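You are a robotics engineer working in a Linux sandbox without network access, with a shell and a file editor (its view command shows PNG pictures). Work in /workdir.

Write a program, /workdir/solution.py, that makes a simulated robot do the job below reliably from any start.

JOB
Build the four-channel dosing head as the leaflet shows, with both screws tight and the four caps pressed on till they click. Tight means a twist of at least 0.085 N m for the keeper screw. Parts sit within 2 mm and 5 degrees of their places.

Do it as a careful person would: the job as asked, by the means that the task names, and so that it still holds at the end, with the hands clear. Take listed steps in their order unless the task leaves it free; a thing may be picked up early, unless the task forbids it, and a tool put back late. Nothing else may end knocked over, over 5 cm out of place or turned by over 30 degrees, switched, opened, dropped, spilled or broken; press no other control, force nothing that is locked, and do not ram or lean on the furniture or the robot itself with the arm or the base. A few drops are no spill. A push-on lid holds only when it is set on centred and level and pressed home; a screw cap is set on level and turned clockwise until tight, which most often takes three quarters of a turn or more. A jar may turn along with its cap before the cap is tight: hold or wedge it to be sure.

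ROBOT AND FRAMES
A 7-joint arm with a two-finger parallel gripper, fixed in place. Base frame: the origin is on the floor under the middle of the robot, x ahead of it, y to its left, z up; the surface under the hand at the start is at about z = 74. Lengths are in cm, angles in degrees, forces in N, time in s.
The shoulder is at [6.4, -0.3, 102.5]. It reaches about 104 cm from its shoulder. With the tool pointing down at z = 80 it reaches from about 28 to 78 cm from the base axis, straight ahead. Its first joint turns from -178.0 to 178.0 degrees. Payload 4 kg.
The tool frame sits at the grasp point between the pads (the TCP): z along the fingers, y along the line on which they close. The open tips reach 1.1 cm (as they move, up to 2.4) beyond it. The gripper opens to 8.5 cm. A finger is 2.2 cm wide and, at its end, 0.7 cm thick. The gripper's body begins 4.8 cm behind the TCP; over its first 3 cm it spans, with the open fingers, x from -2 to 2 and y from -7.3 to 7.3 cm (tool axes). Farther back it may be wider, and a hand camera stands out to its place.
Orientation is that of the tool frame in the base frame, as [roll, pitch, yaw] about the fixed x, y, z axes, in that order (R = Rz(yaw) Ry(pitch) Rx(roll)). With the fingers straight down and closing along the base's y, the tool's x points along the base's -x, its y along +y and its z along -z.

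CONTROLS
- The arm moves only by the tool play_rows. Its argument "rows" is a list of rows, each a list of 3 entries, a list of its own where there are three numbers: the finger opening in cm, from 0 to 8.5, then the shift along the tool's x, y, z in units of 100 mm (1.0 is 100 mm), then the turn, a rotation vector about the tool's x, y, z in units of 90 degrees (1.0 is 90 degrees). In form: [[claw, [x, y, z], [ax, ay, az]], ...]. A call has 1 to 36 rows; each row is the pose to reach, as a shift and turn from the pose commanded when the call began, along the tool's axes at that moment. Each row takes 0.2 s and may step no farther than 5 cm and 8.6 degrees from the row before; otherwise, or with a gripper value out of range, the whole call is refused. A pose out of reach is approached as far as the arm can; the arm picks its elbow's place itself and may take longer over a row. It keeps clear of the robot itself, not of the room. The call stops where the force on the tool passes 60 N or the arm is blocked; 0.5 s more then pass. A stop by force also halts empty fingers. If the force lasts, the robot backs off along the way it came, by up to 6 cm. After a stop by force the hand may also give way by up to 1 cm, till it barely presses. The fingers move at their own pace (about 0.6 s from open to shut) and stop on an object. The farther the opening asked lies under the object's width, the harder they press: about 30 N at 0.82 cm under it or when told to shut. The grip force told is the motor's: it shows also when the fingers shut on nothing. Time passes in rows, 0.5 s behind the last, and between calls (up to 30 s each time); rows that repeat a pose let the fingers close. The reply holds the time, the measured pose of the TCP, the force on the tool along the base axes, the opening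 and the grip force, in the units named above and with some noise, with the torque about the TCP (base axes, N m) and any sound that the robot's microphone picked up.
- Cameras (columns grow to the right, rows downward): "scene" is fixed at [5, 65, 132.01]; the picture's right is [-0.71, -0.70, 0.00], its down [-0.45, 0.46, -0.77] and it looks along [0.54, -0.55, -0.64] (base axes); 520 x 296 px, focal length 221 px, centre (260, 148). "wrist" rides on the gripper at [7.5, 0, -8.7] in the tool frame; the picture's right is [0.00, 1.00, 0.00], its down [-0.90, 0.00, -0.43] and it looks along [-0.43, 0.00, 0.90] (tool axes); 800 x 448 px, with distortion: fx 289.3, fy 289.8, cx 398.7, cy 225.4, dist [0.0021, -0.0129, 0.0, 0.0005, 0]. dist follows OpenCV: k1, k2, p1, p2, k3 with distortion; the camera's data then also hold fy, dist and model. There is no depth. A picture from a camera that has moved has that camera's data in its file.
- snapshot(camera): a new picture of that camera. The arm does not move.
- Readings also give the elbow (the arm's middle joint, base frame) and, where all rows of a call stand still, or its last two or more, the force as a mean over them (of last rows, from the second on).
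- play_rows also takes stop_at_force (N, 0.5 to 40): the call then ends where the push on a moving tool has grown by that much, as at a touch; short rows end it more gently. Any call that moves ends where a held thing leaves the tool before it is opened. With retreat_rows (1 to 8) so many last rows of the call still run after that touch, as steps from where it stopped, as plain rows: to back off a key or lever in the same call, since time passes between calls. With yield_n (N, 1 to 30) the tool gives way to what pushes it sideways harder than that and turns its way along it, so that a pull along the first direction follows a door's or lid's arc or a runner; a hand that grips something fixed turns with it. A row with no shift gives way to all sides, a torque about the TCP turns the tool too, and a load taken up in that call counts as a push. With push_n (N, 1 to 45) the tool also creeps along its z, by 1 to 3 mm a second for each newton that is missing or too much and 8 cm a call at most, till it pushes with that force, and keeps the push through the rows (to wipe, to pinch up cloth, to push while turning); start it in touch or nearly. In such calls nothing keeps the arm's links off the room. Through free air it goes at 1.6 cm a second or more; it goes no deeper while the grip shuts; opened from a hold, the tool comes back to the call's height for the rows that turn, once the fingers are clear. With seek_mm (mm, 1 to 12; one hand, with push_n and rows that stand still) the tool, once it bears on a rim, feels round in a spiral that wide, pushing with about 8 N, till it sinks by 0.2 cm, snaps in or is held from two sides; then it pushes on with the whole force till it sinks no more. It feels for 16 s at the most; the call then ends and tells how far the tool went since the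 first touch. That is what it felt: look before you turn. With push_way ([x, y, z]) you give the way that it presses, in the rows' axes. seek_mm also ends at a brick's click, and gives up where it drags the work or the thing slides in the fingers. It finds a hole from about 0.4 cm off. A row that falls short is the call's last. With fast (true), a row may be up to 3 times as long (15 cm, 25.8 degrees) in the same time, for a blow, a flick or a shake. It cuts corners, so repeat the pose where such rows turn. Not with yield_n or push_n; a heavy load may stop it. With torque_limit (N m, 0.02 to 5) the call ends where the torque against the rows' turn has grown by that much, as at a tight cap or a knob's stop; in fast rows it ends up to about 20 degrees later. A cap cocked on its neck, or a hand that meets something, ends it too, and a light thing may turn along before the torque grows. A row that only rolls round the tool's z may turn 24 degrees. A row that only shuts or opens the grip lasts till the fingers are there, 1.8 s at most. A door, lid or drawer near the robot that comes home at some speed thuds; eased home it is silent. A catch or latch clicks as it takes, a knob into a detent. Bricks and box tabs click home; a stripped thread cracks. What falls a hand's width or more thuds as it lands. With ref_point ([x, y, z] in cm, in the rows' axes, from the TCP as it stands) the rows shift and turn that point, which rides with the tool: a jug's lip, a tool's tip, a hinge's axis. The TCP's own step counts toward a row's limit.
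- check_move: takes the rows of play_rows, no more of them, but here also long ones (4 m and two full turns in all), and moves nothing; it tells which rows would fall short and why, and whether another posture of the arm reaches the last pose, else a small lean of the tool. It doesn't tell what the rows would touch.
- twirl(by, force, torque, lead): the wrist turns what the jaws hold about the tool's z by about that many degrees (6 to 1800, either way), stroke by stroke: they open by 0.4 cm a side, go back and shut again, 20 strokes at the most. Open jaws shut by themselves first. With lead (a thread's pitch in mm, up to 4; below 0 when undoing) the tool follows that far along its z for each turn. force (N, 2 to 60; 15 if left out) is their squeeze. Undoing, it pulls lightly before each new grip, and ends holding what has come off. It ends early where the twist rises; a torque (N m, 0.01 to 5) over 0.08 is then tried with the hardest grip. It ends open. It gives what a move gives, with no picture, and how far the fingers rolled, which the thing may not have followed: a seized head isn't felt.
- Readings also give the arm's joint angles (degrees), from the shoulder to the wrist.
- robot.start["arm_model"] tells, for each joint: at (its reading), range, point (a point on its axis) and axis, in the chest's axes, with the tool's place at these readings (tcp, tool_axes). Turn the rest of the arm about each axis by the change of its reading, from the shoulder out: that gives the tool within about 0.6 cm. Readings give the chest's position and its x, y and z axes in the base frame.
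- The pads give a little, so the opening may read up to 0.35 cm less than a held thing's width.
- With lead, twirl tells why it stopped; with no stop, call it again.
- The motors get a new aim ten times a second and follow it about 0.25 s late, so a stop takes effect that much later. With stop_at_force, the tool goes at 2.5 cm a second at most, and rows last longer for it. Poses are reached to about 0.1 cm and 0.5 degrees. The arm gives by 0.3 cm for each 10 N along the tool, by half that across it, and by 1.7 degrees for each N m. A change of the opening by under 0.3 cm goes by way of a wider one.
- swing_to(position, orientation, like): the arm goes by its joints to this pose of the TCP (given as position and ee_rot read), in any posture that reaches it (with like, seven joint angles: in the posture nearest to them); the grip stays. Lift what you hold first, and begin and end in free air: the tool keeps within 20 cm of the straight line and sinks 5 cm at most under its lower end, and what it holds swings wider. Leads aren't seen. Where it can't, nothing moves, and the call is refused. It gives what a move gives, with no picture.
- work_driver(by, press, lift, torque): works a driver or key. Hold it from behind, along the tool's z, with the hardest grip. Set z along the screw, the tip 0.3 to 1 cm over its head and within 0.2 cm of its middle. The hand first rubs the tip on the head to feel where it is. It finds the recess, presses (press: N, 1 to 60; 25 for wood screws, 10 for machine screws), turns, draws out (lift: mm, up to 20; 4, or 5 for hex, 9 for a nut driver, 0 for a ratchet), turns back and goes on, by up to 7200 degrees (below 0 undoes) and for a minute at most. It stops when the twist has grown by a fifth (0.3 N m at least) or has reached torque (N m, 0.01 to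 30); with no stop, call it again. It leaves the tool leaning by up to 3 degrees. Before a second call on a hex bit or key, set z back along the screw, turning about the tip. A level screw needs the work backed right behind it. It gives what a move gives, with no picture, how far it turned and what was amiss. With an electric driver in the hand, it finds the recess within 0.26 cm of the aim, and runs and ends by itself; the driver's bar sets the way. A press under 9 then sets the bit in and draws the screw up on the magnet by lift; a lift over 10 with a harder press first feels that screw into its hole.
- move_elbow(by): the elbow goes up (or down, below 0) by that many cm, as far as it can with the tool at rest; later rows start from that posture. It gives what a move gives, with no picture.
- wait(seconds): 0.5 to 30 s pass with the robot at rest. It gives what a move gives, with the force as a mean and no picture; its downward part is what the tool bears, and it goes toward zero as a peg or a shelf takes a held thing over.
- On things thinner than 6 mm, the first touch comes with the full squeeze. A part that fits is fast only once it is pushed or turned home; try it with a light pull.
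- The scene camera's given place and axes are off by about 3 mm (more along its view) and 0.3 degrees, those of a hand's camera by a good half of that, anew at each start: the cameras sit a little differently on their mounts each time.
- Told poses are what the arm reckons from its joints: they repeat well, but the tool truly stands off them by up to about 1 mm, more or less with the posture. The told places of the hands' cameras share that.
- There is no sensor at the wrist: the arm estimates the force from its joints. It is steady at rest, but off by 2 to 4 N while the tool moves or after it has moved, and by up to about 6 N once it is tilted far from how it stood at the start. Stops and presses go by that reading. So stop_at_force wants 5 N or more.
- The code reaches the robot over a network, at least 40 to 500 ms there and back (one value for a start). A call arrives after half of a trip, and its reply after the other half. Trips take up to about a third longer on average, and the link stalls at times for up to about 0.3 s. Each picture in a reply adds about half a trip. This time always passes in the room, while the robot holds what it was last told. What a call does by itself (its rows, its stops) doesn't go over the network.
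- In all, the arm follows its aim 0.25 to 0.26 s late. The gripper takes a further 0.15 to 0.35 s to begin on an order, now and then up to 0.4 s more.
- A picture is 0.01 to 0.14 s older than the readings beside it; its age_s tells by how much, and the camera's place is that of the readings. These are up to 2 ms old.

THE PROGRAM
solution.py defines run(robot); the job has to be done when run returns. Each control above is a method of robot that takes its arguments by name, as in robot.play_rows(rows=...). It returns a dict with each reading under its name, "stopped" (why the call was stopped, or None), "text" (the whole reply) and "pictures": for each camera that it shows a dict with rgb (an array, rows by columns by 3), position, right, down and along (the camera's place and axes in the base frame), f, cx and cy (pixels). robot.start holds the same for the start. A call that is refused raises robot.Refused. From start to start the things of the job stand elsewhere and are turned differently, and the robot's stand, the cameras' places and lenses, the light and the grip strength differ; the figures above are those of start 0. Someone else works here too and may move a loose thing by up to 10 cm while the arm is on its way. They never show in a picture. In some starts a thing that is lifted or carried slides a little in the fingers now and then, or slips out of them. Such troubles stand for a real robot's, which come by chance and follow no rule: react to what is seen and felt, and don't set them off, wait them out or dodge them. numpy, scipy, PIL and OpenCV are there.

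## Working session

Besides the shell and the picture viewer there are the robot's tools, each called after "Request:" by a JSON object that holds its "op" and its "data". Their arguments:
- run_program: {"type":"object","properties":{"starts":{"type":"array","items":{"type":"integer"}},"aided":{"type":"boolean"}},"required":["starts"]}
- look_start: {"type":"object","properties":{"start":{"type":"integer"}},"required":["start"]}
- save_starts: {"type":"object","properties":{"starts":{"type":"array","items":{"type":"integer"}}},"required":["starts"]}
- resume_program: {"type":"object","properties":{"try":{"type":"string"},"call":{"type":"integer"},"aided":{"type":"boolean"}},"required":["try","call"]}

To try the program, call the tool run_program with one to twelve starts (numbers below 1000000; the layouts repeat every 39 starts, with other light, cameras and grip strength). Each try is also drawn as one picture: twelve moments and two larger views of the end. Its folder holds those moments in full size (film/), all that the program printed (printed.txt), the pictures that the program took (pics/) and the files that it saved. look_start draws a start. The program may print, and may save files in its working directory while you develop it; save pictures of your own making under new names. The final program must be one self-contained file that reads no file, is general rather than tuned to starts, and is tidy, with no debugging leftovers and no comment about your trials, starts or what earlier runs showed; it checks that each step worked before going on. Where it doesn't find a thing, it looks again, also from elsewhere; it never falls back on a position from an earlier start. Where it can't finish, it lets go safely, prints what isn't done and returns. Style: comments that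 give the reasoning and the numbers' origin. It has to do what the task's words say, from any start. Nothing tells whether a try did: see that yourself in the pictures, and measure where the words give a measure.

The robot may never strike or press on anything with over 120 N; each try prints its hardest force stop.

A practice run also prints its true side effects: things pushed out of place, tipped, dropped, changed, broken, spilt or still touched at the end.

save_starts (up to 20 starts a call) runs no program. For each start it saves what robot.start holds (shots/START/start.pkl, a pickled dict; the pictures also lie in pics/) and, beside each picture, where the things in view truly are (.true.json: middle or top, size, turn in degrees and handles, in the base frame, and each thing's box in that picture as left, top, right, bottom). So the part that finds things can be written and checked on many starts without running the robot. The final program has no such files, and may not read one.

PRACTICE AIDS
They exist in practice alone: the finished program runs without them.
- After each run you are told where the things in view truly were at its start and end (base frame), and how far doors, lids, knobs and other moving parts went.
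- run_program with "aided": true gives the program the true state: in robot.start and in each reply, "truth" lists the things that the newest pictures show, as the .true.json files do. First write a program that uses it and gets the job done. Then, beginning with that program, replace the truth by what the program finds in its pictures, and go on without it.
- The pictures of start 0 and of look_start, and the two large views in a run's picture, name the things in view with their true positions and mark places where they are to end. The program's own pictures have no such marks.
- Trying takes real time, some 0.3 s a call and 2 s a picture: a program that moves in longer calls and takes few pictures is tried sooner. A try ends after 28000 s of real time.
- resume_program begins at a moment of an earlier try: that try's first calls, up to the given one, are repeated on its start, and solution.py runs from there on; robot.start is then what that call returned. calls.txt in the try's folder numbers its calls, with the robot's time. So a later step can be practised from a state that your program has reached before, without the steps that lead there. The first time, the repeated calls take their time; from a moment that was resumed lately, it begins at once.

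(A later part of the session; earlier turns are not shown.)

```bash
cd /workdir; cat src/e_stand.py src/f_chart.py src/g_parts.py
```

```text
# ---------------------------------------------------------------- the stand
# Sizes are in cm, measured on the parts. The stand's frame lies in the middle of its beam's top face, x along it.
BEAM_HEIGHT = 9.2                      # over the bench
CHANNELS = (-4.5, -1.5, 1.5, 4.5)
SCREW_HOLES = (-6.9, 6.9)
RODS = (-8.8, 8.8)
ROD_TOP = 6.4
NOMINAL_BENCH = 74.0                   # from the brief; the touch on the beam replaces it
BASE_HEIGHT, REST_HEIGHT = 1.6, 1.2    # the stand's base; the rests that the plate and the bar come on
BASE = block(21, 11, -BEAM_HEIGHT, BASE_HEIGHT - BEAM_HEIGHT)
GANTRY = ([block(20, 3.6, -3, 0)] + [block(2.6, 3.6, -BEAM_HEIGHT, 0) + [x, 0, 0] for x in (-8.7, 8.7)]
          + [drum(0.4, 0, ROD_TOP, x) for x in RODS])


def spot_stand(view):
    """Find the stand in one picture by its row of four dark holes in a bright beam. Returns (score, frame) or None."""
    level = NOMINAL_BENCH + BEAM_HEIGHT
    top = Map(view, Frame(view.on_level(view.centre - [0, 55], level)), 45, 45, 7)
    inner, outer = top.ring_mean(top.grey, 0, 0.5), top.ring_mean(top.grey, 0.9, 1.35)
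    spread = np.sqrt(np.maximum(top.ring_mean(top.grey ** 2, 0.9, 1.35) - outer ** 2, 0))
    darkness = (outer - inner - spread) / (outer + 10) * (top.ring_mean(top.seen, 0, 1.4) > 0.99)
    spots = [p for _, p in top.peaks(darkness, 0.12, 1.0)]
    found = []
    for a, b in itertools.combinations(spots, 2):
        if abs(norm(a - b) - 9) < 0.35 and all(min(norm(p - a - (b - a) * f) for p in spots) < 0.3 for f in (1 / 3, 2 / 3)):
            frame = Frame((a + b) / 2, spin(heading(b - a)))
            margins = view.colour(frame.world([[x, y, 0] for x in range(-8, 9) for y in (-1.25, 1.25)]))
            found.append((np.percentile(margins.min(1), 20), frame))
    return max((f for f in found if f[0] > 60), key=lambda f: f[0], default=None)


def beam_shape(view, frame):
    return [(rectangle(20, 3.6), bright)]


def bare_beam_shape(view, frame):
    return beam_shape(view, frame) + [(holes(CHANNELS, 0.7), bright)]


# ---------------------------------------------------------------- the survey of the bench
Lump = collections.namedtuple("Lump", "vote place way size")


class Chart:
    """What many pictures agree on, in a grid of cells over the bench.

    A point of a part shows that part's material in every picture; a point in the air does so in a few at most."""
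    RES = 4                                   # cells a cm
    CORNER = vec(-50, -28)                    # in the bench frame, which lies under the stand's
    SIZE = vec(100, 68)
    LEVELS = np.arange(0.25, 11.5, 0.5)       # up to the driver's handle, the highest loose thing

    def __init__(self, views, bench, on_stand):
        """on_stand: the solids of the stand's upper part and of what is mounted on it, in the base frame."""
        self.views, self.bench = views, bench
        self.x, self.y = np.meshgrid(*[c + np.arange(s * self.RES + 1) / self.RES for c, s in zip(self.CORNER, self.SIZE)])
        self.points = bench.world(np.dstack([self.x, self.y, 0 * self.x]))
        self.past_stand = [view.free & view.outside(on_stand) for view in views]
        shares = [materials(view.rgb) for view in views]
        votes = self.vote([np.dstack(list(share.values())) for share in shares], self.LEVELS)
        self.votes = {name: votes[..., i] for i, name in enumerate(shares[0])}
        self.bare = self.votes["wood"][0] > 0.3
        self.gone = np.zeros_like(self.bare)
        self._find_obstacles()

    def vote(self, images, levels):
        """The mean of what each view's image shows at each cell of each level."""
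        weight = np.full((len(levels),) + self.x.shape + (1,), 1e-3, np.float32)
        total = np.zeros(weight.shape[:-1] + images[0].shape[2:], np.float32)
        for view, image, past_stand in zip(self.views, images, self.past_stand):
            for k, z in enumerate(levels):
                uv, rays = view.pixel(self.points + UP * z), self.points + UP * z - view.cam.p
                seen = view.lookup(past_stand if z < BEAM_HEIGHT else view.free, uv, cv2.INTER_NEAREST)
                # Steep views count most: in them one thing seldom hides another.
                steep = (seen * (rays[..., 2] ** 2 / (rays ** 2).sum(-1)) ** 2).astype(np.float32)[..., None]
                total[k] += view.lookup(image.astype(np.float32), uv, cv2.INTER_LINEAR) * steep
                weight[k] += steep
        return total / weight * (weight > 0.3)

    def _disc(self, radius):
        n = int(radius * self.RES)
        return (np.hypot(*np.mgrid[-n:n + 1, -n:n + 1]) <= radius * self.RES).astype(np.uint8)

    def _wider_than(self, mask, width):
        return cv2.morphologyEx(mask.astype(np.uint8), cv2.MORPH_OPEN, self._disc(width / 2)) > 0

    def _find_obstacles(self):
        """Give each footprint a height by its width, and reckon every point's distance from the result."""
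        covered = cv2.morphologyEx((~self.bare).astype(np.uint8), cv2.MORPH_CLOSE, self._disc(0.3)) > 0
        wide = self._wider_than(covered, 4.6)
        stand = (np.abs(self.x) < 11) & (np.abs(self.y) < 6)   # it is known better than the chart can show it
        # Only the leaflet and the floor are wider than the stand's base, or run out of the chart.
        vast = self._wider_than(np.pad(covered, 14 * self.RES, constant_values=True), 13)
        vast = vast[14 * self.RES:-14 * self.RES, 14 * self.RES:-14 * self.RES]
        vast = ndimage.binary_dilation(vast, iterations=3 * self.RES, mask=self._wider_than(covered, 2.0))
        self.open_bench = ~ndimage.binary_dilation(vast, iterations=3) & ~stand
        height = np.where(wide, 5.0, 2.2 * (covered & ~self.gone))   # holders; loose parts and their rests
        painted = sum(self.votes[name] for name in ("yellow", "blue", "green")) > 0.6
        tops = (painted * (self.LEVELS[:, None, None] + 1.0)).max(0) * ~self.gone
        height = np.maximum(height, tops) * self.open_bench
        # The leaflet leans away from the robot at 60 degrees and is 27 cm high.
        leaflet = vast & (self.y > 5)
        self.height = np.maximum(height, leaflet * np.minimum(np.cumsum(leaflet, 0) / self.RES * 1.8 + 0.5, 27))
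        air = np.arange(0.25, 32, 0.5)[:, None, None] > ndimage.maximum_filter(self.height, 2)[::2, ::2]
        self.distance = (ndimage.distance_transform_edt(air, sampling=0.5) - 0.25).astype(np.float32)
        self.elbow_room = ndimage.distance_transform_edt((self.height == 0) & self.open_bench) / self.RES

    def forget(self, points):
        """Take a part's footprint off the chart."""
        mask = np.zeros_like(self.gone)
        mask[self.cell(points)] = True
        self.gone |= ndimage.binary_dilation(mask, self._disc(0.8))
        self._find_obstacles()

    def cell(self, points):
        """Row and column under points of the base frame."""
        col, row = np.moveaxis((self.bench.local(points)[..., :2] - self.CORNER) * self.RES, -1, 0)
        return tuple(np.clip(np.rint(i), 0, n - 1).astype(int) for i, n in zip((row, col), self.x.shape))

    def clearance(self, points):
        q = (self.bench.local(points) - np.r_[self.CORNER, 0.25]) / 0.5
        return ndimage.map_coordinates(self.distance, q.T[::-1], order=1, mode="nearest")

    def _peaks(self, score, least):
        top = ndimage.maximum_filter(score, size=2 * self.RES + 1)
        rows, cols = np.nonzero((score >= top) & (score > least) & self.open_bench)
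        return sorted(zip(rows, cols), key=lambda cell: -score[cell])

    def _mean(self, image, kernel):
        return cv2.filter2D(image, -1, (kernel / kernel.sum()).astype(np.float32))

    def blobs(self, material):
        """The middles of compact painted things, at any height."""
        smooth = ndimage.gaussian_filter(self.votes[material], (0.8, 1.4, 1.4))
        found = []
        for cell in self._peaks(smooth.max(0), 0.5):
            column = smooth[(slice(None),) + cell]
            core = np.maximum(column - 0.8 * column.max(), 0)
            found.append(self.points[cell] + UP * (core @ self.LEVELS / core.sum()))
        return found

    def lumps(self, images):
        """The solid lumps that the images agree on, up to the top of the stand, best first."""
        levels = np.arange(0.25, BEAM_HEIGHT + ROD_TOP + 1, 0.5)
        votes = ndimage.gaussian_filter(self.vote([image[..., None] for image in images], levels)[..., 0], (0.4, 0.7, 0.7))
        labels, _ = ndimage.label(votes > 0.45)
        found = []
        for number, box in enumerate(ndimage.find_objects(labels), 1):
            part = votes[box] * (labels[box] == number)
            k, row, col = np.nonzero(part > 0.8 * part.max())
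            places = self.points[row + box[1].start, col + box[2].start] + UP * levels[k + box[0].start, None]
            middle = np.average(places, axis=0, weights=part[k, row, col])
            way = np.linalg.svd((places - middle)[:, :2], full_matrices=False)[2][0]
            found.append(Lump(float(part.max()), middle, heading(way), np.ptp(places[:, :2] @ way)))
        return sorted(found, key=lambda lump: -lump.vote)

    def spots(self, material, z, radius):
        """Small round things that stand by themselves, as (point at height z, how much black is at their foot)."""
        votes = self.votes[material][int(z / 0.5)]
        around = self._disc(radius + 1.2).astype(int)
        core = self._disc(radius + 0.45)
        around -= np.pad(core, (len(around) - len(core)) // 2)
        score = ndimage.gaussian_filter(self._mean(votes, self._disc(radius - 0.15)) - 2 * self._mean(votes, around), 0.7)
        black = self._mean(self.votes["black"][1], self._disc(0.7))
        return [(self.points[cell] + UP * z, black[cell]) for cell in self._peaks(score, 0.3)]

    def slab(self, material, length, width, heights):
        """The best place for a box of one material with none of it round about, as (score, frame)."""
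        n = int((length / 2 + 2) * self.RES)
        rows, cols = np.mgrid[-n:n + 1, -n:n + 1] / self.RES
        best = (0.0, None)
        for yaw in range(0, 180, 3):
            way = flat(yaw)
            out = np.maximum(np.abs(cols * way[0] + rows * way[1]) - length / 2, np.abs(rows * way[0] - cols * way[1]) - width / 2)
            inside, margin = out < 0, (out > 0) & (out < 1.2)
            kernel = (inside / inside.sum() - margin / margin.sum()).astype(np.float32)
            for z in heights:
                score = cv2.filter2D(self.votes[material][int(z / 0.5)], -1, kernel) * self.open_bench
                cell = np.unravel_index(score.argmax(), score.shape)
                if score[cell] > best[0]:
                    best = (float(score[cell]), Frame(self.points[cell] + UP * z, self.bench.R @ spin(yaw)))
        return best


# ---------------------------------------------------------------- the parts
class Kind:
    """A kind of part. Its frame lies on top of its head, the piece that is gripped; z is up as it goes in.

    width    across the grip                      depth   how far down the fingertips go
    floor    how far down they may go at most     length  down to its lowest point
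    rest     its height over the bench at first   seat    its height over the beam when it is home
    stroke   how far it goes in"""
    round, long = True, False
    body = ()                          # head and body are lists of convex solids
    along = 2                          # its long axis
    offsets = (0.0,)                   # places along its x where it may be gripped
    pitches = (0, 7, 14, 20, 26, 32)   # how far the hand may lean about the fingers' closing line
    slack = (0.6, 0.6, 0.1, 0, 0, 0)   # how far a sighting may be off, as fit takes it
    shortfall = 0.55                   # it may be let go this far above its seat, which allows for a slide in the fingers
    top, touch_gap, press = 0.0, 0.0, 6   # its top's height, and the opening and force that it is pressed home with
    # When it has fallen: the slope of its axis on a level floor, the depths at which it may be taken, and for
    # the grip that stands it up, the depth at which the pads end and the least lean toward its tip.
    rise, holds, pinch, least_pitch = 0, (), 0.0, 45

    @property
    def solids(self):
        return list(self.head) + list(self.body)

    def points(self):
        return np.concatenate([filled(solid[::1 + len(solid) // 24], 0.4) for solid in self.solids])

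    @property
    def middle(self):
        """The middle of its head."""
        return UP * self.head[0][:, 2].min() / 2

    @property
    def blob(self):
        """The middle of what shows of it in the chart."""
        return self.middle

    def shape(self, view, frame):
        """What it is measured by where it stands."""
        return [(silhouette(view, frame, self.head, self.body), self.tint)]

    def whole_shape(self, view, frame):
        """What it is measured by when it lies anyhow, on anything."""
        return self.shape(view, frame) + [(silhouette(view, frame, self.body, self.head), unlike)] * bool(self.body)

    def attitudes(self, way):
        """The ways it may lie; way is the heading of its lump in the chart."""
        return [np.eye(3)] + [lying(yaw, rise) for yaw in range(0, 360, 8) for rise in (-40, -25, -10, 4, 18, 32, 46)]

    def upside_down(self, views, frame):
        return False

    def is_upright(self, part):
        return angle(part.R[:, 2], UP) < 14

    def turned(self, part, rotation):
        """The part turned about the middle of its head."""
        return Frame(part.world(self.middle) - rotation @ part.R @ self.middle, rotation @ part.R)

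    def reversed(self, part):
        return self.turned(part, turn(part.R[:, 0] * 180))

    def settled(self, views, part):
        """Pictures give a slope to 10 degrees only; a part that is so near a way of resting has it."""
        axis = part.R[:, 2]
        for rest in [UP, -UP] + [lying(heading(axis), self.rise)[:, 2]] * (not self.long):
            if angle(axis, rest) < (14 if self.long else 22):
                part = self.turned(part, shortest_turn(axis, rest))
        if self.upside_down(views, part if part.R[2, 2] > 0 else self.reversed(part)):
            return self.reversed(part) if part.R[2, 2] > 0 else part
        return part

    def standing(self, chart, points):
        return [Frame(at_height(p, chart.bench.p[2] + self.rest)) for p in points]


class Barrel(Kind):
    long, shortfall = True, 1.5
    width, depth, floor, length, rest, seat, stroke = 1.44, 1.2, 1.4, 7.7, 8.1, 1.7, 6.0
    head = (drum(0.72, -1.4, 0), drum(0.9, -1.7, -1.4))   # neck and flange
    body = (drum(0.62, -6.2, -1.7), drum(0.17, -7.7, -6.2))   # the clear tube and the needle
    tip = vec(0, 0, -6.2)
    rise, holds, pinch = 3, (0.7, 3.0, 5.2), 0.85

    def __init__(self, colour):
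        self.material, self.name = colour, colour + " barrel"
        self.tint = {"blue": blueness, "yellow": yellowness}[colour]

    def tip_shape(self, view, frame):
        return [(silhouette(view, frame, self.body[:1], self.head + self.body[1:], 1.0), unlike)]

    def sightings(self, chart):
        # A barrel's neck is centred 7 cm over the bench, a plunger's collar 6 cm.
        return self.standing(chart, [p for p in chart.blobs(self.material) if p[2] - chart.bench.p[2] > 6.5])


class Plunger(Kind):
    long, shortfall = True, 1.5
    width, depth, floor, length, rest, seat, stroke, top = 1.48, 1.1, 1.2, 6.4, 6.8, 2.9, 5.2, 1.95
    head = (drum(0.75, -1.2, 0),)
    tip = vec(0, 0, -6.4)
    rise, holds, pinch = 4, (0.6, -1.3, 3.0, 5.8), 1.15

    def __init__(self, colour):
        self.material, self.name = colour, colour + " plunger"
        self.tint, piston = {"blue": (blueness, 0.39), "yellow": (yellowness, 0.26)}[colour]
        self.body = (drum(piston, -6.4, -5.8), drum(piston - 0.05, -5.8, -1.2), drum(0.31, 0, self.top))

    def tip_shape(self, view, frame):
        return [(silhouette(view, frame, self.body[:1], self.head + self.body[1:], 1.0), bright)]

    def sightings(self, chart):
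        return self.standing(chart, [p for p in chart.blobs(self.material) if 4.5 < p[2] - chart.bench.p[2] <= 6.5])


class Screw(Kind):
    name, material = "screw", "steel"
    width, depth, floor, length, rest, seat, stroke = 1.0, 0.75, 1.0, 2.1, 2.1, 2.0, 1.0
    head, body = (drum(0.5, -0.6, 0),), (drum(0.3, -2.1, -0.6),)
    blob = vec(0, 0, -0.7)
    rise, holds, pinch, least_pitch = 10, (0.3, 1.3), 0.7, 53

    def shape(self, view, frame):
        return [(rim(0.48, n=32), unwooden)]   # only the head's top: its sides mirror what is around

    def whole_shape(self, view, frame):
        return [(silhouette(view, frame, self.solids, spacing=1.0), unlike)]

    def attitudes(self, way):
        return [np.eye(3), FLIP] + [lying(yaw, 10) for yaw in range(0, 360, 12)]

    def sightings(self, chart):
        return self.standing(chart, [p for p, black in chart.spots("steel", 1.8, 0.5) if black < 0.45])


class Cap(Kind):
    name, material, press = "cap", "black", 12
    width, depth, floor, length, rest, seat, stroke = 1.6, 1.05, 1.3, 1.5, 1.5, 5.4, 1.0
    head = (drum(0.8, -1.5, 0),)
    tint = staticmethod(dull)
    holds, pinch, least_pitch = (0.75,), 0.62, 57

    def attitudes(self, way):
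        return [np.eye(3)] + [lying(yaw) for yaw in range(0, 180, 10)]

    def upside_down(self, views, frame):
        """Then its bore shows, at about 0.6 of the rim's brightness."""
        if not self.is_upright(frame):
            return False
        shade = [[view.colour(frame.world(rim(r).points)).mean() for r in (0.15, 0.6)] for view in views]
        return np.mean([bore / (face + 1) for bore, face in shade]) < 0.8

    def sightings(self, chart):
        return self.standing(chart, [p for p, black in chart.spots("black", 1.0, 0.8) if black > 0.5])


class Slab(Kind):
    """A long part, gripped across its middle; it may lie aslant on something."""
    round, along = False, 0
    offsets = (0.0, -1.5, 1.5, -3.0, 3.0)

    def is_upright(self, part):
        return True

    def settled(self, views, part):
        return part

    def attitudes(self, way):
        return [spin(way + yaw) @ turn([0, pitch, 0]) @ turn([roll, 0, 0])
                for yaw in (-6, -3, 0, 3, 6) for pitch in range(-48, 49, 6) for roll in (-22, 0, 22)]

    def sightings(self, chart):
        score, frame = chart.slab(self.material, self.span, self.width, self.levels)
        if score < 0.3:
            return []
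        views = [v for v in chart.views if v.sees(frame.p) and unit(v.cam.p - frame.p)[2] > 0.75]
        frame = frame.shifted(-self.middle)
        return [fit(views, frame, self.shape, np.multiply(self.slack, 2), (1.0, 0.6, 0.3))[0]] if views else []


class Plate(Slab):
    name, material, span, levels = "keeper plate", "red", 15.8, (0.3, 0.8, 1.3, 1.8)
    width, depth, floor, length, rest, seat, stroke = 3.0, 0.58, 0.6, 0.6, 0.6, 0.9, 1.4
    head = (block(15.8, 3.0, -0.6, 0, 0.4),)
    slack = (0.6, 0.6, 0.4, 5, 3, 3)
    touch_gap = 1.8   # the fingertips pass the barrels' necks

    def shape(self, view, frame):
        return [(silhouette(view, frame, self.head), redness), (openings(view, frame, CHANNELS, 0.8, 0.6), redness)]


class Bar(Slab):
    name, material, span, levels = "drive bar", "black", 20.0, (0.7, 1.7)
    width, depth, floor, length, rest, seat, stroke = 2.4, 0.85, 0.92, 1.0, 1.0, 3.9, 3.5
    head = (block(20, 2.4, -1.0, 0, 0.3),)
    slack = (0.6, 0.6, 0.4, 0.5, 3, 3)   # its narrow top tells little of its roll
    touch_gap = 1.0   # the fingertips pass the plungers' stems

    def shape(self, view, frame):
        return [(rectangle(20, 2.4), greyness), (holes(CHANNELS, 0.4) + holes(RODS, 0.5), greyness)]

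    def whole_shape(self, view, frame):
        return [(silhouette(view, frame, self.head), unlike)] + self.shape(view, frame)[1:]


class Driver(Slab):
    name, material, span, levels = "hex driver", "green", 6.0, (10.0,)
    long, along, shortfall = True, 2, 1.0
    width, depth, floor, length, rest, stroke = 1.8, 2.2, 3.0, 10.78, 11.1, 3.1
    head = (block(6, 1.8, -2.2, 0, 0.3, 0.3), drum(0.55, -3.2, -2.2))   # handle and hub
    body = (drum(0.23, -10.78, -3.2),)
    tip = vec(0, 0, -10.78)
    tint = staticmethod(greenness)
    offsets, pitches = (0.0,), (0,)
    slack = (0.6, 0.6, 0.1, 0, 0, 3)
    rise, holds, pinch = 3, (1.1, 2.8, 4.5), 2.0
    is_upright, settled = Kind.is_upright, Kind.settled

    def tip_shape(self, view, frame):
        return [(silhouette(view, frame, self.body, self.head, 1.0), unlike)]

    def attitudes(self, way):
        return [spin(way)] + Kind.attitudes(self, way)[1:]


BARRELS = {colour: Barrel(colour) for colour in ("blue", "yellow")}
PLUNGERS = {colour: Plunger(colour) for colour in ("blue", "yellow")}
PLATE, SCREW, DRIVER, BAR, CAP = Plate(), Screw(), Driver(), Bar(), Cap()
COLOURS = ("blue", "yellow", "yellow", "blue")   # the leaflet: wide syringes outside, narrow ones inside
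```

```bash
cd /workdir; cat src/h_cell.py src/i_handle.py
```

```text
# ---------------------------------------------------------------- finding the way about the bench
TRAVEL = 17.5   # over the bench: 2 cm above the stand's rods, the highest thing but the leaflet
CARRY = 5.0     # above any small part, wherever it may have been put since the survey
GOOD_FIT = 0.6  # the share of an outline that must lie on edges; a true fit has 0.8 or more, a false one under 0.4


class Cell:
    """The arm at its bench: where things are, and how to get about between them."""
    STEP = 0.3
    AROUND_STAND = np.moveaxis(np.mgrid[-15:15.1:STEP, -9:9.1:STEP, -9.3:10:STEP], 0, -1)

    def __init__(self, robot):
        self.hand = Hand(robot)
        self.stand = self.bench = self.chart = None
        self.reference = []            # the pictures of an earlier survey, to tell what has moved
        self.mounted = []              # the solids of what is on the stand, in its frame
        self.kind = self.held = None   # what was last gripped, and its frame in the tool's
        self.stand_distance = np.inf
        self.add_to_stand([BASE] + GANTRY)

    def add_to_stand(self, solids):
        for solid in solids:
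            distance = distance_from(solid, self.AROUND_STAND.reshape(-1, 3)).reshape(self.AROUND_STAND.shape[:3])
            self.stand_distance = np.minimum(self.stand_distance, distance)

    def on_stand(self, solids):
        return [self.stand.world(solid) for solid in solids]

    def floor_under(self, point):
        """The height of the bench, or of the stand's base, under a point."""
        x, y, _ = np.abs(self.stand.local(point))
        return self.bench.p[2] + BASE_HEIGHT * (x < BASE[:, 0].max() and y < BASE[:, 1].max())

    def stand_clearance(self, points):
        cells = (self.stand.local(points) - self.AROUND_STAND[0, 0, 0]) / self.STEP
        return ndimage.map_coordinates(self.stand_distance, cells.T, order=1, mode="nearest")

    def clearance(self, points):
        """How far points are from anything that stands on the bench."""
        return np.minimum(self.stand_clearance(points), self.chart.clearance(points) if self.chart else np.inf)

    def room(self, points):
        """How near the nearest of these points comes to anything, the bench included."""
        return min(self.clearance(points).min(), points[:, 2].min() - self.bench.p[2])

    def crowding(self, pose, gap):
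        """A cost for the hand in a pose: under 1 with room to spare, over TOO_TIGHT where it may touch something."""
        fingers, body = pose.world(finger_points(round(gap, 1))), pose.world(body_points(round(gap, 1)))
        return (10 * max(1.5 - self.room(body), 0) ** 2 + 60 * max(0.05 - self.stand_clearance(fingers).min(), 0)
                + 40 * (np.maximum(0.8 - self.clearance(fingers), 0) ** 2).mean())

    def probes(self):
        """Points all over the hand and what it holds, in the tool frame."""
        hand = self.hand
        points = hand_points(max(hand.gap, hand.opening))
        return np.r_[points, self.held.world(self.kind.points)] if hand.holding else points

    def travel(self, goal):
        """Up, across with 1.5 cm to spare, and down to a pose. Parts are carried no higher than need be."""
        hand, probes = self.hand, self.probes()

        def above(pose, height):
            z = self.bench.p[2] + height - (probes @ pose.R.T)[:, 2].min()
            return hand.within_reach(Frame(at_height(pose.p, max(z, pose.p[2])), pose.R))

        for height in np.arange(CARRY if hand.holding else TRAVEL, 32, 1.5):
            start, end = above(hand.pose, height), above(goal, height)
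            across = [start] + hand.arc(start, end) + [end]
            if all(self.room(q.world(probes)) > 1.5 for q in across):
                break
        hand.follow(straight(hand.pose, start, 3.0) + across + straight(end, goal, 2.5) + [goal])

    def way_out(self, pose, probes, ways):
        """Of the shifts out of a tight place, the shortest with room on it and straight up from its end; and that room."""
        def room(way):
            shifts = [way * f for f in (0.3, 0.6, 1.0)] + [way + UP * z for z in np.arange(1.0, 16, 1.5)]
            reached = self.hand.reaches(pose.shifted(way))
            return min([0.8] + [self.clearance(pose.world(probes) + shift).min() for shift in shifts]) - 2 * (not reached)

        way = max(ways, key=lambda way: room(way) - 0.02 * norm(way))
        return way, room(way)

    def find_stand(self):
        """Sweep the bench from well above till the stand shows; returns the picture that shows it."""
        hand = self.hand
        hand.line(Frame(at_height(hand.pose.p, max(hand.pose.p[2], 108)), hand.pose.R))
        for k, (radius, bearing) in enumerate([(58, 30), (58, -10), (58, 70), (58, -50), (46, 10), (46, 50), (46, -30)]):
            pose = camera_at(at_height(hand.shoulder + radius * flat(bearing), 117), bearing, 5)
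            if k == 0:
                hand.straighten(pose)
            else:
                hand.follow(hand.arc(hand.pose, pose) + [pose])
            view = hand.look()
            found = spot_stand(view)
            if found:
                stand, agree = fit([view], found[1], bare_beam_shape, (0.5, 0.5, 0, 0, 0, 2))
                if agree > GOOD_FIT:
                    away = stand.R[:, 1] @ (stand.p - hand.shoulder) > 0
                    self.stand = stand if away else Frame(stand.p, stand.R @ spin(180))
                    self.bench = self.stand.shifted(-UP * BEAM_HEIGHT)
                    return view
        raise Trouble("the stand is nowhere to be seen")

    def calibrate(self):
        """Touch the beam for its height, and learn from pictures all round it how the camera sits on its mount."""
        hand, views = self.hand, [self.find_stand()]
        for yaw in (55, 235):
            self.travel(Frame(self.stand.p + UP * 11, tool_down(self.stand.yaw + yaw)))
            views.append(hand.look())
        self.stand = fit(views, self.stand, bare_beam_shape, (0.5, 0.5, 0.3, 0, 0, 2))[0]
        hand.open(0)
        heights = []
        for yaw in (180, 0):
            # The camera lies along the beam, as it does for most parts; it clears the rods by 2 cm.
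            self.travel(Frame(self.stand.p + UP * (tip_reach(0) + 1.0), tool_down(self.stand.yaw + yaw)))
            views.append(hand.look())
            if not hand.feel(-UP * 1.8, 0.06, 5):
                raise Trouble("the beam is not where it seemed to be")
            heights.append(hand.pose.world([0, 0, tip_reach(0)])[2])
        self.stand = Frame(at_height(self.stand.p, np.mean(heights)), self.stand.R)
        self.stand, agree = fit(views, self.stand, bare_beam_shape, (1, 1, 0, 0, 0, 2), (0.45, 0.2, 0.12), (0.2,) * 6)
        if agree < GOOD_FIT or np.ptp(heights) > 0.25:
            raise Trouble("the pictures and touches of the stand do not agree")
        self.bench = self.stand.shifted(-UP * BEAM_HEIGHT)
        hand.fix = views[0].told.inverse() @ views[0].cam
        dbg("STATE", [self.stand.p.tolist(), self.stand.yaw, hand.fix.p.tolist(), rotvec(hand.fix.R).tolist()], round(agree, 2), np.ptp(heights))  #dbg

    def survey(self, shift=0.0):
        """Chart the bench from two rows of viewpoints, 41 cm over it; shift moves the viewpoints."""
        hand, views = self.hand, []
        hand.opening = WIDE_OPEN
        for x, y in ((-4, 13), (-26, 13), (-28, -9), (-10, -9), (12, -9), (34, -9), (36, 13), (18, 13)):
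            eye = self.bench.world([x + shift, y + shift, 41])
            poses = [camera_at(eye, hand.bearing(eye), pitch) for pitch in range(12, 60, 4)]
            self.travel(next((q for q in poses if hand.reaches(q)), poses[-1]))
            views.append(hand.look())
        hand.call("move_elbow", by=30)   # the elbow strays sideways over many moves
        self.chart = Chart(views, self.bench, self.on_stand(GANTRY + self.mounted))

    def take_stock(self):
        self.survey()
        self.reference = self.chart.views

    def look_at_beam(self):
        view = self.hand.look()
        view.hide(self.on_stand(self.mounted))
        if self.hand.holding:
            view.hide([(self.hand.pose @ self.held).world(solid) for solid in self.kind.solids])
        return view

    def stand_from_here(self):
        """Measure the stand from where the arm now is, which takes out the arm's own error there."""
        shape = beam_shape if self.mounted else bare_beam_shape
        stand, agree = fit([self.look_at_beam()], self.stand, shape, (0.2, 0.2, 0, 0, 0, 0.5), (0.3, 0.15, 0.1))
        dbg("stand", round(agree, 2), self.stand.local(stand.p), round(stand.yaw - self.stand.yaw, 2))  #dbg
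        return stand if agree > GOOD_FIT else None

    def relocate_stand(self):
        """The stand is loose and may have been shifted: look for it anew, from over both ends of the beam."""
        hand, views = self.hand, []
        for side in (-1, 1):
            eye = self.stand.world([side * 5, 0, 30])
            self.travel(hand.within_reach(camera_at(eye, self.stand.yaw + 90 * (1 - side), 10)))
            views.append(self.look_at_beam())
        slack = (0.4, 0.4, 0, 0, 0, 1.5)
        stand, agree = fit(views, self.stand, beam_shape, slack, (0.5, 0.25, 0.15))
        if agree < GOOD_FIT:
            near = np.arange(-10, 10.1, 0.4)
            turned = [Frame(self.stand.p, self.stand.R @ spin(yaw)) for yaw in range(-30, 31, 2)]
            stand, agree = fit(views, search(views, turned, grid(near, near, [0]), beam_shape), beam_shape, slack)
        dbg("relocated", round(agree, 2), self.stand.local(stand.p), round(stand.yaw - self.stand.yaw, 2))  #dbg
        if agree > GOOD_FIT:
            self.stand = stand


# ---------------------------------------------------------------- picking up and putting down
MARGIN = 1.2      # the fingers open this much wider than what they take or leave
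TOO_TIGHT = 8.0   # the crowding of a hand whose body is 0.6 cm from something


class Handler(Cell):
    def __init__(self, robot):
        super().__init__(robot)
        self.source = None      # where the last upright part was taken from
        self.head_seen = None   # how its head showed in the fingers before it was lifted
        self.taken = []         # the places that have been emptied since the last survey

    def grasp_pose(self, kind, part, yaw, pitch, offset):
        """The tool's pose for a grip given in the part's frame, and how far it had to be raised to clear the floor."""
        R = part.R @ tool_down(yaw, pitch)
        # The pads square a slab that is rolled by up to 11 degrees against them, so the hand can stay more level.
        R = R @ turn([-np.clip(np.degrees(np.arcsin(R[2, 1])), -8, 8) * np.sign(R[2, 2]), 0, 0])
        depth = min(kind.depth, kind.floor - HALF_PAD * abs(np.sin(np.radians(pitch))))   # a leaning tip dips with one corner
        tips = part.world([offset, 0, -depth])
        lowest = tips[2] - np.abs(R[2, :2]) @ [HALF_PAD, (kind.width + MARGIN) / 2 + 0.7]
        raised = max(self.floor_under(tips) + 0.03 - lowest, 0)
        return Frame(tips + UP * raised - R[:, 2] * tip_reach(kind.width), R), raised

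    def choose_grip(self, kind, part):
        """The grip that the arm reaches, with the most room round the hand and the least lean."""
        hand, costs = self.hand, {}
        for yaw, pitch, offset in itertools.product(range(0, 360, 10 if kind.round else 180), kind.pitches, kind.offsets):
            pose, raised = self.grasp_pose(kind, part, yaw, pitch, offset)
            over_rod = pitch > 15 and offset * flat(yaw)[0] < 0   # on the stand, such a hand would lean onto a rod
            if hand.reaches(pose) and hand.reaches(pose.shifted(UP * max(kind.stroke + 1, 4))) and not over_rod:
                costs[yaw, pitch, offset] = (self.crowding(pose, kind.width + MARGIN) + 10 * raised + (pitch / 12) ** 2
                                             + abs(offset) / 2 + (hand.posture(pose)[6] / 150) ** 2)
        grip = min(costs, key=costs.get, default=None)
        dbg("grip", grip, costs.get(grip))  #dbg
        return grip if grip and self.room(self.grasp_pose(kind, part, *grip)[0].world(body_points(3.0))) > 0 else None

    def overlook(self, part, grasp):
        """A pose near the grasp from which the camera looks straight down on the part."""
        aside, probes = at_height(part.p - grasp.world(CAMERA), 0), self.probes()
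        for height in range(6, 24, 2):
            pose = self.hand.within_reach(grasp.shifted(aside + UP * height))
            if all(self.room(q.world(probes)) > 1.5 for q in straight(pose, grasp.shifted(UP * height), 2.0) + [pose]):
                break
        return pose

    def resting(self, kind, part):
        """Two pictures give a height to 0.3 cm only; a level part that is so near a known support rests on it."""
        floor = self.floor_under(part.p)
        for z in np.add(kind.rest, [floor] if floor > self.bench.p[2] else [floor, floor + REST_HEIGHT]):
            if abs(part.p[2] - z) < 0.45 and angle(part.R[:, 2], UP) < 6 and abs(part.R[2, 0]) < 0.02:
                return Frame(at_height(part.p, z), spin(part.yaw))
        return part

    def take_hold(self, kind, part, point):
        """Shut the fingers on a point of a part; they centre it and square the part to their pads."""
        held = self.hand.pose.inverse() @ part
        R = held.R @ spin(heading(held.R[1]) - 90) if kind.round else held.R
        pinched = held.world(point) * [1, 0, 1]
        across = np.abs(R[1]).argmax()
        R = shortest_turn(R[:, across], vec(0, np.sign(R[1, across]), 0)) @ R
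        self.kind, self.held, self.head_seen = kind, Frame(pinched - R @ point, R), None
        for view in self.reference:
            view.hide([part.world(solid) for solid in kind.solids])
        return self.hand.grip()

    def pick(self, kind, part):
        """Measure an upright part from close by and take it. Returns False if it is not there like that."""
        hand = self.hand
        self.chart.forget(part.world(kind.points))
        self.taken.append(part.p)
        grip = self.choose_grip(kind, part)
        if grip is None:
            return False
        hand.opening = kind.width + MARGIN
        self.travel(self.overlook(part, self.grasp_pose(kind, part, *grip)[0]))
        above = hand.look()
        part, agree = fit([above], part, kind.shape, kind.slack, (0.6, 0.3, 0.15))
        dbg("above", round(agree, 2), part.p, rotvec(part.R).round(1), "INVERTED" * int(kind.upside_down([above], part)))  #dbg
        if agree < GOOD_FIT or kind.upside_down([above], part):
            return False
        hover = self.grasp_pose(kind, part, *grip)[0].shifted(UP * (3.0 + kind.top / 2))
        over = hand.within_reach(Frame(at_height(hover.p, hand.pose.p[2]), hover.R))
        hand.follow(straight(hand.pose, over, 2.5) + straight(over, hover, 2.5) + [hover])
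        near = hand.look()
        if fit([near], part, kind.shape, kind.slack, (0.3, 0.12))[1] < GOOD_FIT - 0.1:
            dbg("not near", fit([near], part, kind.shape, kind.slack, (0.3, 0.12))[1])  #dbg
            return False
        part = self.resting(kind, fit([above, near], part, kind.shape, kind.slack, (0.3, 0.12))[0])
        truth(kind.name, part)  #dbg
        grasp = self.grasp_pose(kind, part, *grip)[0]
        hand.land(grasp.shifted(UP * (kind.depth + 0.5)), vec(0, 0, 2), 0.09)
        hand.feel(UP * (grasp.p[2] - hand.pose.p[2]), 0.15, 7)
        deep_enough = hand.pose.p[2] - grasp.p[2] < kind.depth / 2
        if not (deep_enough and self.take_hold(kind, part, vec(grip[2], 0, 0)) and -0.4 < hand.gap - kind.width < 0.4):
            dbg("bad grip", deep_enough, hand.gap)  #dbg
            self.release(kind.width)
            return False
        self.source = hand.pose @ self.held
        if kind.long:
            self.head_seen = self.head_shift(hand.look())
        dbg("gripped", hand.gap, self.held.p, self.head_seen, hand.reply["ft_force"])  #dbg
        hand.rise(kind.stroke + 1.0, 1.0)
        return True

    def release(self, width):
        self.hand.open(min(width + MARGIN, WIDE_OPEN))
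        self.hand.rise(4.0, 1.0)

    def head_shift(self, view):
        """How far along its axis the held part's head shows from where it is reckoned to be."""
        part = self.hand.pose @ self.held
        seen, agree = fit([view], part, self.kind.shape, (0, 0, 0.5, 0, 0, 0), (0.6, 0.25, 0.12), swell=2.0)
        return part.local(seen.p)[2] if agree > 0.4 else None

    def inspect(self, goal):
        """Hold a long part over bare wood, turned as for the goal, and measure where its tip is in the fingers."""
        hand, kind, R = self.hand, self.kind, goal.R
        probes, eye = self.probes() @ R.T, R @ CAMERA
        end = self.held.world(grid((-1, 1), (-1, 1), (-1, 0, 2)) + kind.tip) @ R.T
        rays = (end - eye) / np.maximum(eye[2] - end[:, 2:], 3.0)

        def clutter(p):
            behind = [p + eye + rays * (p[2] + eye[2] - self.bench.p[2] - h) for h in (0.3, 2, 4)]
            return (10 * np.maximum(2.0 - self.clearance(np.concatenate(behind)), 0).mean()
                    - 10 * self.chart.bare[self.chart.cell(behind[0])].mean() + (norm(p - hand.pose.p) + norm(p - goal.p) + p[2]) / 25)

        spots = self.bench.world(grid(range(-30, 31, 3), range(-15, 19, 3), np.array([6, 12, 18]) - probes[:, 2].min()))
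        spot = next((p for p in sorted(spots, key=clutter) if hand.reaches(Frame(p, R)) and self.room(p + probes) > 2), None)
        self.travel(goal.shifted(UP * (kind.stroke + 4)) if spot is None else Frame(spot, R))
        view = hand.look()
        was = self.held  #dbg
        if self.head_seen is None:
            # Taken lying, it may sit anyhow between the pads, but not across them.
            axes = np.abs(self.held.R.T)
            slack = np.r_[axes @ (0.25, 0.03, 0.25), axes @ (1, 6, 1)]
            part, agree = fit([view], hand.pose @ self.held, kind.whole_shape, slack, (0.9, 0.5, 0.25, 0.12))
            if agree > GOOD_FIT - 0.15:
                self.held = hand.pose.inverse() @ part
            dbg("whole", round(agree, 2))  #dbg
        else:
            # Taken upright, it can only have slid along its axis and swung about the grip.
            shift = self.head_shift(view)
            self.held = self.held @ Frame(UP * (0 if shift is None else shift - self.head_seen))
        part, agree = fit([view], hand.pose @ self.held, kind.tip_shape, (0, 0, 0, 1, 1.5, 0), (0.4, 0.2, 0.1))
        if agree > GOOD_FIT:
            self.held = hand.pose.inverse() @ part
        dbg("inspected", round(agree, 2), was.local(self.held.p), rotvec(was.R.T @ self.held.R).round(1))  #dbg
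        truth(kind.name, hand.pose @ self.held)  #dbg

    def best_yaw(self, kind, held, target, yaws):
        """The yaw about its own axis at which a held part is best lowered to a target, and the cost of that."""
        hand, gap = self.hand, max(kind.width, self.hand.gap * self.hand.holding) + MARGIN

        def cost(yaw):
            pose = target @ Frame([0, 0, 0], spin(yaw)) @ held.inverse()
            if not (hand.reaches(pose) and hand.reaches(pose.shifted(UP * (kind.stroke + 2)))):
                return np.inf
            return max(self.crowding(pose.shifted(UP * z), gap) for z in (0, 3, 6)) + 0.3 * (hand.posture(pose)[6] / 150) ** 2

        return min((cost(yaw), yaw) for yaw in yaws)[::-1]

    def pose_for(self, target):
        return target @ self.held.inverse()

    def aim_at(self, target, yaws):
        """The target, turned as the held part is best lowered to it."""
        yaw, cost = self.best_yaw(self.kind, self.held, target, yaws)
        dbg("yaw", yaw, round(cost, 2))  #dbg
        if cost == np.inf:
            raise Trouble("the %s cannot be brought to its place in this grip" % self.kind.name)
        return target @ Frame([0, 0, 0], spin(yaw))

    def lower(self, target):
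        """Feel the held part down into a place. Returns whether it got there; if not, it is drawn out again."""
        hand, kind, goal = self.hand, self.kind, self.pose_for(target)

        def short():
            return hand.pose.p[2] - goal.p[2]

        def home():
            return short() < kind.shortfall or hand.clicked

        hand.clicked = False
        hand.land(goal.shifted(UP * (kind.stroke + 0.8)), self.held.world([0, 0, -kind.length]))
        # The edges that it may catch on come within the first 2.8 cm, so that stretch goes slowly.
        if not hand.feel(-UP * min(short() + 0.3, 2.8), 0.08, 6) and short() > 0.3:
            hand.feel(-UP * (short() + 0.3), 0.16, 6)
        dbg("down", round(short(), 2), bool(hand.reply["stopped"]))  #dbg
        for _ in range(2):
            if not home():
                hand.play([hand.pose] * 3, push_n=8, seek_mm=3, push_way=(-hand.pose.R[2]).tolist())
                dbg("seek", round(short(), 2))  #dbg
                hand.feel(-UP * max(short() + 0.3, 0.1), 0.12, 7)
                dbg("down", round(short(), 2), bool(hand.reply["stopped"]))  #dbg
        if home():
            return True
        hand.rise(kind.stroke + 1.5 - short(), 0.5)
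        return False

    def put_back(self, place, yaws):
        """Return the held part to the place where such a part stood."""
        place = self.aim_at(place, yaws)
        if self.kind.long:
            self.inspect(self.pose_for(place))
        self.travel(self.pose_for(place).shifted(UP * (self.kind.stroke + 2.0)))
        if not self.lower(place):
            raise Trouble("the %s would not go back" % self.kind.name)
        self.release(self.hand.gap)
```

```bash
cd /workdir; cat src/j_stray.py
```

```text
# ---------------------------------------------------------------- parts that have fallen or been moved
Grip = collections.namedtuple("Grip", "cost pose width point")   # the tool's pose, what it spans, the part's pinched point


class Retriever(Handler):
    def __init__(self, robot):
        super().__init__(robot)
        self.astray = False   # whether a part may be somewhere else than the chart has it
        self.destination = None   # where the part that is being fetched has to go

    def obtain(self, kind):
        """Get a part of this kind into the fingers, held so that it can be set in upright."""
        if not self.astray:
            sighted = [part for part in kind.sightings(self.chart) if all(norm((part.p - p)[:2]) > 1.0 for p in self.taken)]
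            if sighted and self.pick(kind, sighted[0]):
                return
        self.astray = True
        for shift in (0, -5, 4):
            self.survey(shift)
            self.taken = []
            for place, way in self.leads(kind, compare=shift == 0)[:6]:
                if self.retrieve(kind, place, way):
                    self.astray = False
                    return
        raise Unfinished("no %s can be found that the hand could take" % kind.name)

    def leads(self, kind, compare):
        """Where such a part may be, as (place, heading): first what is new since the reference survey."""
        chart, mounted = self.chart, self.on_stand(self.mounted)
        shares = [materials(view.rgb)[kind.material] for view in chart.views]
        new = chart.lumps([share * view.changes(old, self.bench.p[2] + 1.5) * compare
                           for share, view, old in zip(shares, chart.views, self.reference)])
        size = np.ptp(kind.points, axis=0).max() + 1.5
        alike = [lump for lump in chart.lumps([share * view.outside(mounted) for share, view in zip(shares, chart.views)])
                 if lump.size < size and lump.place[2] < self.bench.p[2] + 3 and chart.open_bench[chart.cell(lump.place)]]
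        # A lump that is really there gets a vote of 0.75 or more; rays that cross by chance get under 0.7.
        leads = [(lump.place, lump.way) for lump in new if lump.vote > 0.7]
        leads += [(part.world(kind.blob), part.yaw) for part in kind.sightings(chart)[:3]]
        leads += [(lump.place, lump.way) for lump in [lump for lump in new if lump.vote > 0.55][:3] + alike]
        dbg("leads", [(l.place.round(1).tolist(), round(l.vote, 2)) for l in new[:4]], len(alike))  #dbg
        alltruth(kind.name)  #dbg
        return [lead for i, lead in enumerate(leads) if all(norm(lead[0] - other[0]) > 1.0 for other in leads[:i])]

    def viewpoints(self, place):
        """Three poses from which the camera has a clear line to a place, from well different sides."""
        options = []
        for zenith, azimuth, distance in itertools.product((8, 25, 42), range(0, 360, 30), (19, 24, 29)):
            line = flat(azimuth) * np.sin(np.radians(zenith)) + UP * np.cos(np.radians(zenith))
            blocked = max(0.7 - self.clearance(place + np.outer(np.arange(2.8, 16, 0.5), line)).min(), 0)
            # 15 degrees from the fingers' way is the middle of what the camera sees beside them.
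            for yaw, pitch in ((azimuth + 180, 15 + zenith), (azimuth, 15 - zenith)):
                pose = camera_at(place + line * distance, yaw, pitch)
                if self.hand.reaches(pose) and self.room(pose.world(hand_points(WIDE_OPEN))) > 2.0:
                    options.append((4 * blocked + zenith / 100 + distance / 30 + abs(pitch) / 150, line, pose))
        chosen = []
        while options and len(chosen) < 3:
            chosen.append(min(options, key=lambda option: option[0]))
            options = [option for option in options if angle(option[1], chosen[-1][1]) > 28]
        return [pose for _, _, pose in chosen]

    def examine(self, kind, place, way):
        """Look closely at a place; returns the frame of the part that lies there, or None."""
        hand, views = self.hand, []
        hand.opening = WIDE_OPEN
        for pose in self.viewpoints(place):
            self.travel(pose)
            views.append(hand.look())
            views[-1].hide([solid for solid in self.on_stand(GANTRY + self.mounted) if solid[:, 2].max() > place[2] + 1])
        if len(views) < 2:
            return None
        near = np.arange(-1.2, 1.21, 0.3)
        part = search(views, [Frame(place - R @ kind.blob, R) for R in kind.attitudes(way)],
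                      grid(near, near, (-1.0, -0.6, -0.2, 0.2)), kind.whole_shape)
        part, agree = fit(views, part, kind.whole_shape, (0.3, 0.3, 0.3, 6, 6, 10 * (not kind.round)), (0.5, 0.25, 0.12))
        dbg("examined", round(agree, 2), len(views), part.p, part.R[:, 2])  #dbg
        truth(kind.name, part)  #dbg
        return kind.settled(views, part) if agree > GOOD_FIT - 0.15 else None

    def rated(self, part, point, R, at, width, cost):
        """The grip that has a part's point at a place between the pads; None if it is out of reach or has no room."""
        pose, opening = Frame(part.world(point) - R @ at, R), width + MARGIN
        if opening > WIDE_OPEN or not self.hand.reaches(pose):
            return None
        lowest = pose.world(finger_points(round(width, 1)))[:, 2].min()
        pose = pose.shifted(UP * max(self.floor_under(part.world(point)) + 0.08 - lowest, 0))
        crowding = self.crowding(pose, opening)
        return Grip(cost + crowding, pose, width, point) if crowding < TOO_TIGHT else None

    def way_in(self, grip):
        """The way back from just over a grip, along the fingers, to where the hand can come straight down."""
        ways = [-grip.pose.R[:, 2] * distance for distance in (3, 6, 9, 12)]
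        return self.way_out(grip.pose.shifted(UP * 0.8), hand_points(grip.width + MARGIN), ways)

    def first_feasible(self, grips):
        return next((grip for grip in sorted(filter(None, grips), key=lambda grip: grip.cost) if self.way_in(grip)[1] > 0.1), None)

    def righting_grip(self, kind, part):
        """A grip on a lying part's head, leaning toward its tip: it then takes a moderate lean to hold it upright."""
        axis, grips = part.R[:, 2], []
        across = unit(np.cross(axis, UP))
        width = np.ptp(kind.head[0] @ part.R.T @ across)
        for pitch in range(kind.least_pitch, 85, 4):
            R = shortest_turn(unit(at_height(axis, 0)), axis) @ tool_down(heading(-axis), pitch)
            # The axis leaves the pads through their end, as far up it as lets their low corner clear the floor.
            at = vec((kind.width / 2 - 0.05) / np.sin(np.radians(pitch)) - HALF_PAD, 0, tip_reach(width))
            grips.append(self.rated(part, -UP * kind.pinch, R, at, width, abs(pitch - 57) / 10))
        return self.first_feasible(grips)

    def shifting_grip(self, kind, part):
        """Any grip by which a fallen part can be got out and laid down elsewhere."""
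        axis, grips = part.R[:, 2], []
        inverted = axis[2] < -0.9   # then the hand has to turn by a right angle, so it starts from a great lean
        for depth, yaw, pitch in itertools.product(kind.holds, range(0, 360, 15), (55, 59) if inverted else (-24, 0, 20, 40, 55)):
            R, point = tool_down(heading(axis) + yaw, pitch), -UP * depth
            skew = np.degrees(np.arcsin(min(abs(R[:, 1] @ axis), 1)))
            if skew < 47 or skew > 70 and not kind.long:
                # The point lies in the middle of the pads' level chord 0.7 cm above their low corner.
                sin, cos = np.sin(np.radians(abs(pitch) + 0.01)), np.cos(np.radians(pitch))
                along = (min(0.7 * cos / sin, (2 * HALF_PAD - 0.7 * sin) / cos) - 0.7 * sin / cos) / 2
                x, z = np.copysign(1, pitch) * (along * cos + 0.7 * sin - HALF_PAD), along * sin - 0.7 * cos
                spanned = (kind.points - point) @ part.R.T @ R + [x, 0, z]
                width = 2 * np.abs(spanned[(np.abs(spanned[:, 0]) < HALF_PAD + 0.3) & (spanned[:, 2] < 0.5), 1]).max()
                cost = (min(skew, 100 - skew) / 25) ** 2 + abs(pitch) / 40 + 2 * (depth != kind.holds[0])
                grips.append(self.rated(part, point, R, vec(x, 0, z + tip_reach(width)), width, cost))
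        return self.first_feasible(grips)

    def snatch(self, kind, part, grip):
        """Take a fallen part, and draw it out from under whatever is over it."""
        hand, way = self.hand, self.way_in(grip)[0]
        dbg("snatch", round(grip.cost, 2), yaw_and_lean(grip.pose.R), round(grip.width, 2), grip.point, way, np.round(hand.posture(grip.pose)))  #dbg
        hand.opening = grip.width + MARGIN
        self.travel(grip.pose.shifted(UP * 0.8 + way))
        if hand.feel(grip.pose.p + UP * 0.8 - hand.pose.p, 0.3, 9):
            raise Trouble("something is in the way of the fingers")
        # The floor is felt for, as the part's height is known less well; the tips reach farther as they shut.
        growth = (tip_reach(kind.width if grip.width < 5.5 else grip.width) - tip_reach(hand.opening)) * -grip.pose.R[2, 2]
        if hand.feel(grip.pose.p - UP * (0.35 + growth) - hand.pose.p, 0.08, 5):
            hand.rise(0.12 + growth)
            part = part.shifted(UP * np.clip(hand.pose.p[2] - grip.pose.p[2], -0.4, 0.1))
            dbg("touched", hand.pose.p - grip.pose.p)  #dbg
        if not self.take_hold(kind, part, grip.point):
            hand.open(grip.width + MARGIN)
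            raise Trouble("the fingers missed the %s" % kind.name)
        dbg("snatched", hand.gap, hand.reply["ft_force"])  #dbg
        hand.rise(0.7, 0.3)
        back = -flat(yaw_and_lean(hand.pose.R)[0])
        ways = [UP, way] + [turned @ back * distance for turned in map(spin, (0, 45, -45, 180)) for distance in (3, 6, 9)]
        hand.feel(self.way_out(hand.pose, self.probes(), ways)[0], 0.3, 12)
        truth(kind.name, hand.pose @ self.held, look=True)  #dbg

    def free_place(self, rise, usable):
        """The nearest open spot where the held part can be put down with its axis so far above level."""
        hand, kind, chart = self.hand, self.kind, self.chart

        def misfit(pitch):
            return abs(90 - angle(tool_down(0, pitch) @ self.held.R[:, 2], UP) - rise) + abs(pitch) / 100

        pitch = min(range(-45, 66), key=misfit)
        spots = [p for p in chart.points[::12, ::12].reshape(-1, 3) if chart.elbow_room[chart.cell(p)] > 3.5]
        for spot in sorted(spots, key=lambda p: norm(p - hand.pose.p) - 2 * min(chart.elbow_room[chart.cell(p)], 8)):
            for yaw in sorted(range(0, 360, 20), key=lambda yaw: abs(wrap(yaw))):
                R = tool_down(yaw_and_lean(hand.pose.R)[0] + yaw, pitch) @ self.held.R
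                part = Frame(spot - UP * (kind.points @ R.T)[:, 2].min(), R)
                pose = self.pose_for(part)
                if (hand.reaches(pose) and hand.reaches(pose.shifted(UP * 5)) and self.crowding(pose, hand.gap + MARGIN) < 4
                        and chart.elbow_room[chart.cell(part.world(kind.points))].min() > 2 and usable(part)):
                    dbg("free place", self.bench.local(part.p), pitch, np.round(hand.posture(pose)))  #dbg
                    return part
        raise Trouble("there is no room to put the %s down" % kind.name)

    def set_down(self, place):
        self.travel(self.pose_for(place).shifted(UP * 1.8))
        self.hand.feel(-UP * 2.3, 0.08, 5)
        dbg("set down", self.hand.pose.p - self.pose_for(place).p, self.hand.reply["stopped"])  #dbg
        truth(self.kind.name, self.hand.pose @ self.held, look=True)  #dbg
        self.release(self.hand.gap)

    def can_be_righted(self, kind, part):
        """A righting grip; for a long part, one in which it can go straight to its place."""
        grip = self.righting_grip(kind, part)
        if grip and kind.long:
            if self.best_yaw(kind, grip.pose.inverse() @ part, self.destination, range(0, 360, 10))[1] > TOO_TIGHT:
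                return None
        return grip

    def retrieve(self, kind, place, way):
        """Take up the part at a place, however it lies. Returns False if none is there, or none that can be taken.

        A long part is held so that it can go in as it is; a cap or screw is first stood on the bench."""
        part = self.examine(kind, place, way)
        if part is None:
            return False
        for turns in range(6):
            if kind.is_upright(part):
                if self.pick(kind, self.resting(kind, part)):
                    return True
                break
            self.chart.forget(part.world(kind.points))
            # A lying cap shows nothing of which end is open; it is seen once the cap stands.
            ends = [part] + [kind.reversed(part)] * (kind is CAP and turns == 0) if part.R[2, 2] > -0.9 else []
            part, grip = next(((end, grip) for end in ends for grip in [self.can_be_righted(kind, end)] if grip), (part, None))
            if grip:
                self.snatch(kind, part, grip)
                if kind.long:
                    return True
                place = self.free_place(90, lambda part: self.hand.reaches(Frame(part.p + UP * 8, tool_down(self.hand.bearing(part.p)))))
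            else:
                grip = self.shifting_grip(kind, part)
                if grip is None:
                    break
                self.snatch(kind, part, grip)
                place = self.free_place(kind.rise, lambda part: self.can_be_righted(kind, part))
            self.set_down(place)
            part = self.examine(kind, place.world(kind.blob), way)
            if part is None:
                raise Trouble("the %s is not where it was put" % kind.name)
            if kind is CAP and max(abs(part.R[2, 2]), abs(place.R[2, 2])) < 0.5 and part.R[:, 2] @ place.R[:, 2] < 0:
                part = kind.reversed(part)
        if turns:
            raise Trouble("the %s could not be set right" % kind.name)
        return False
```

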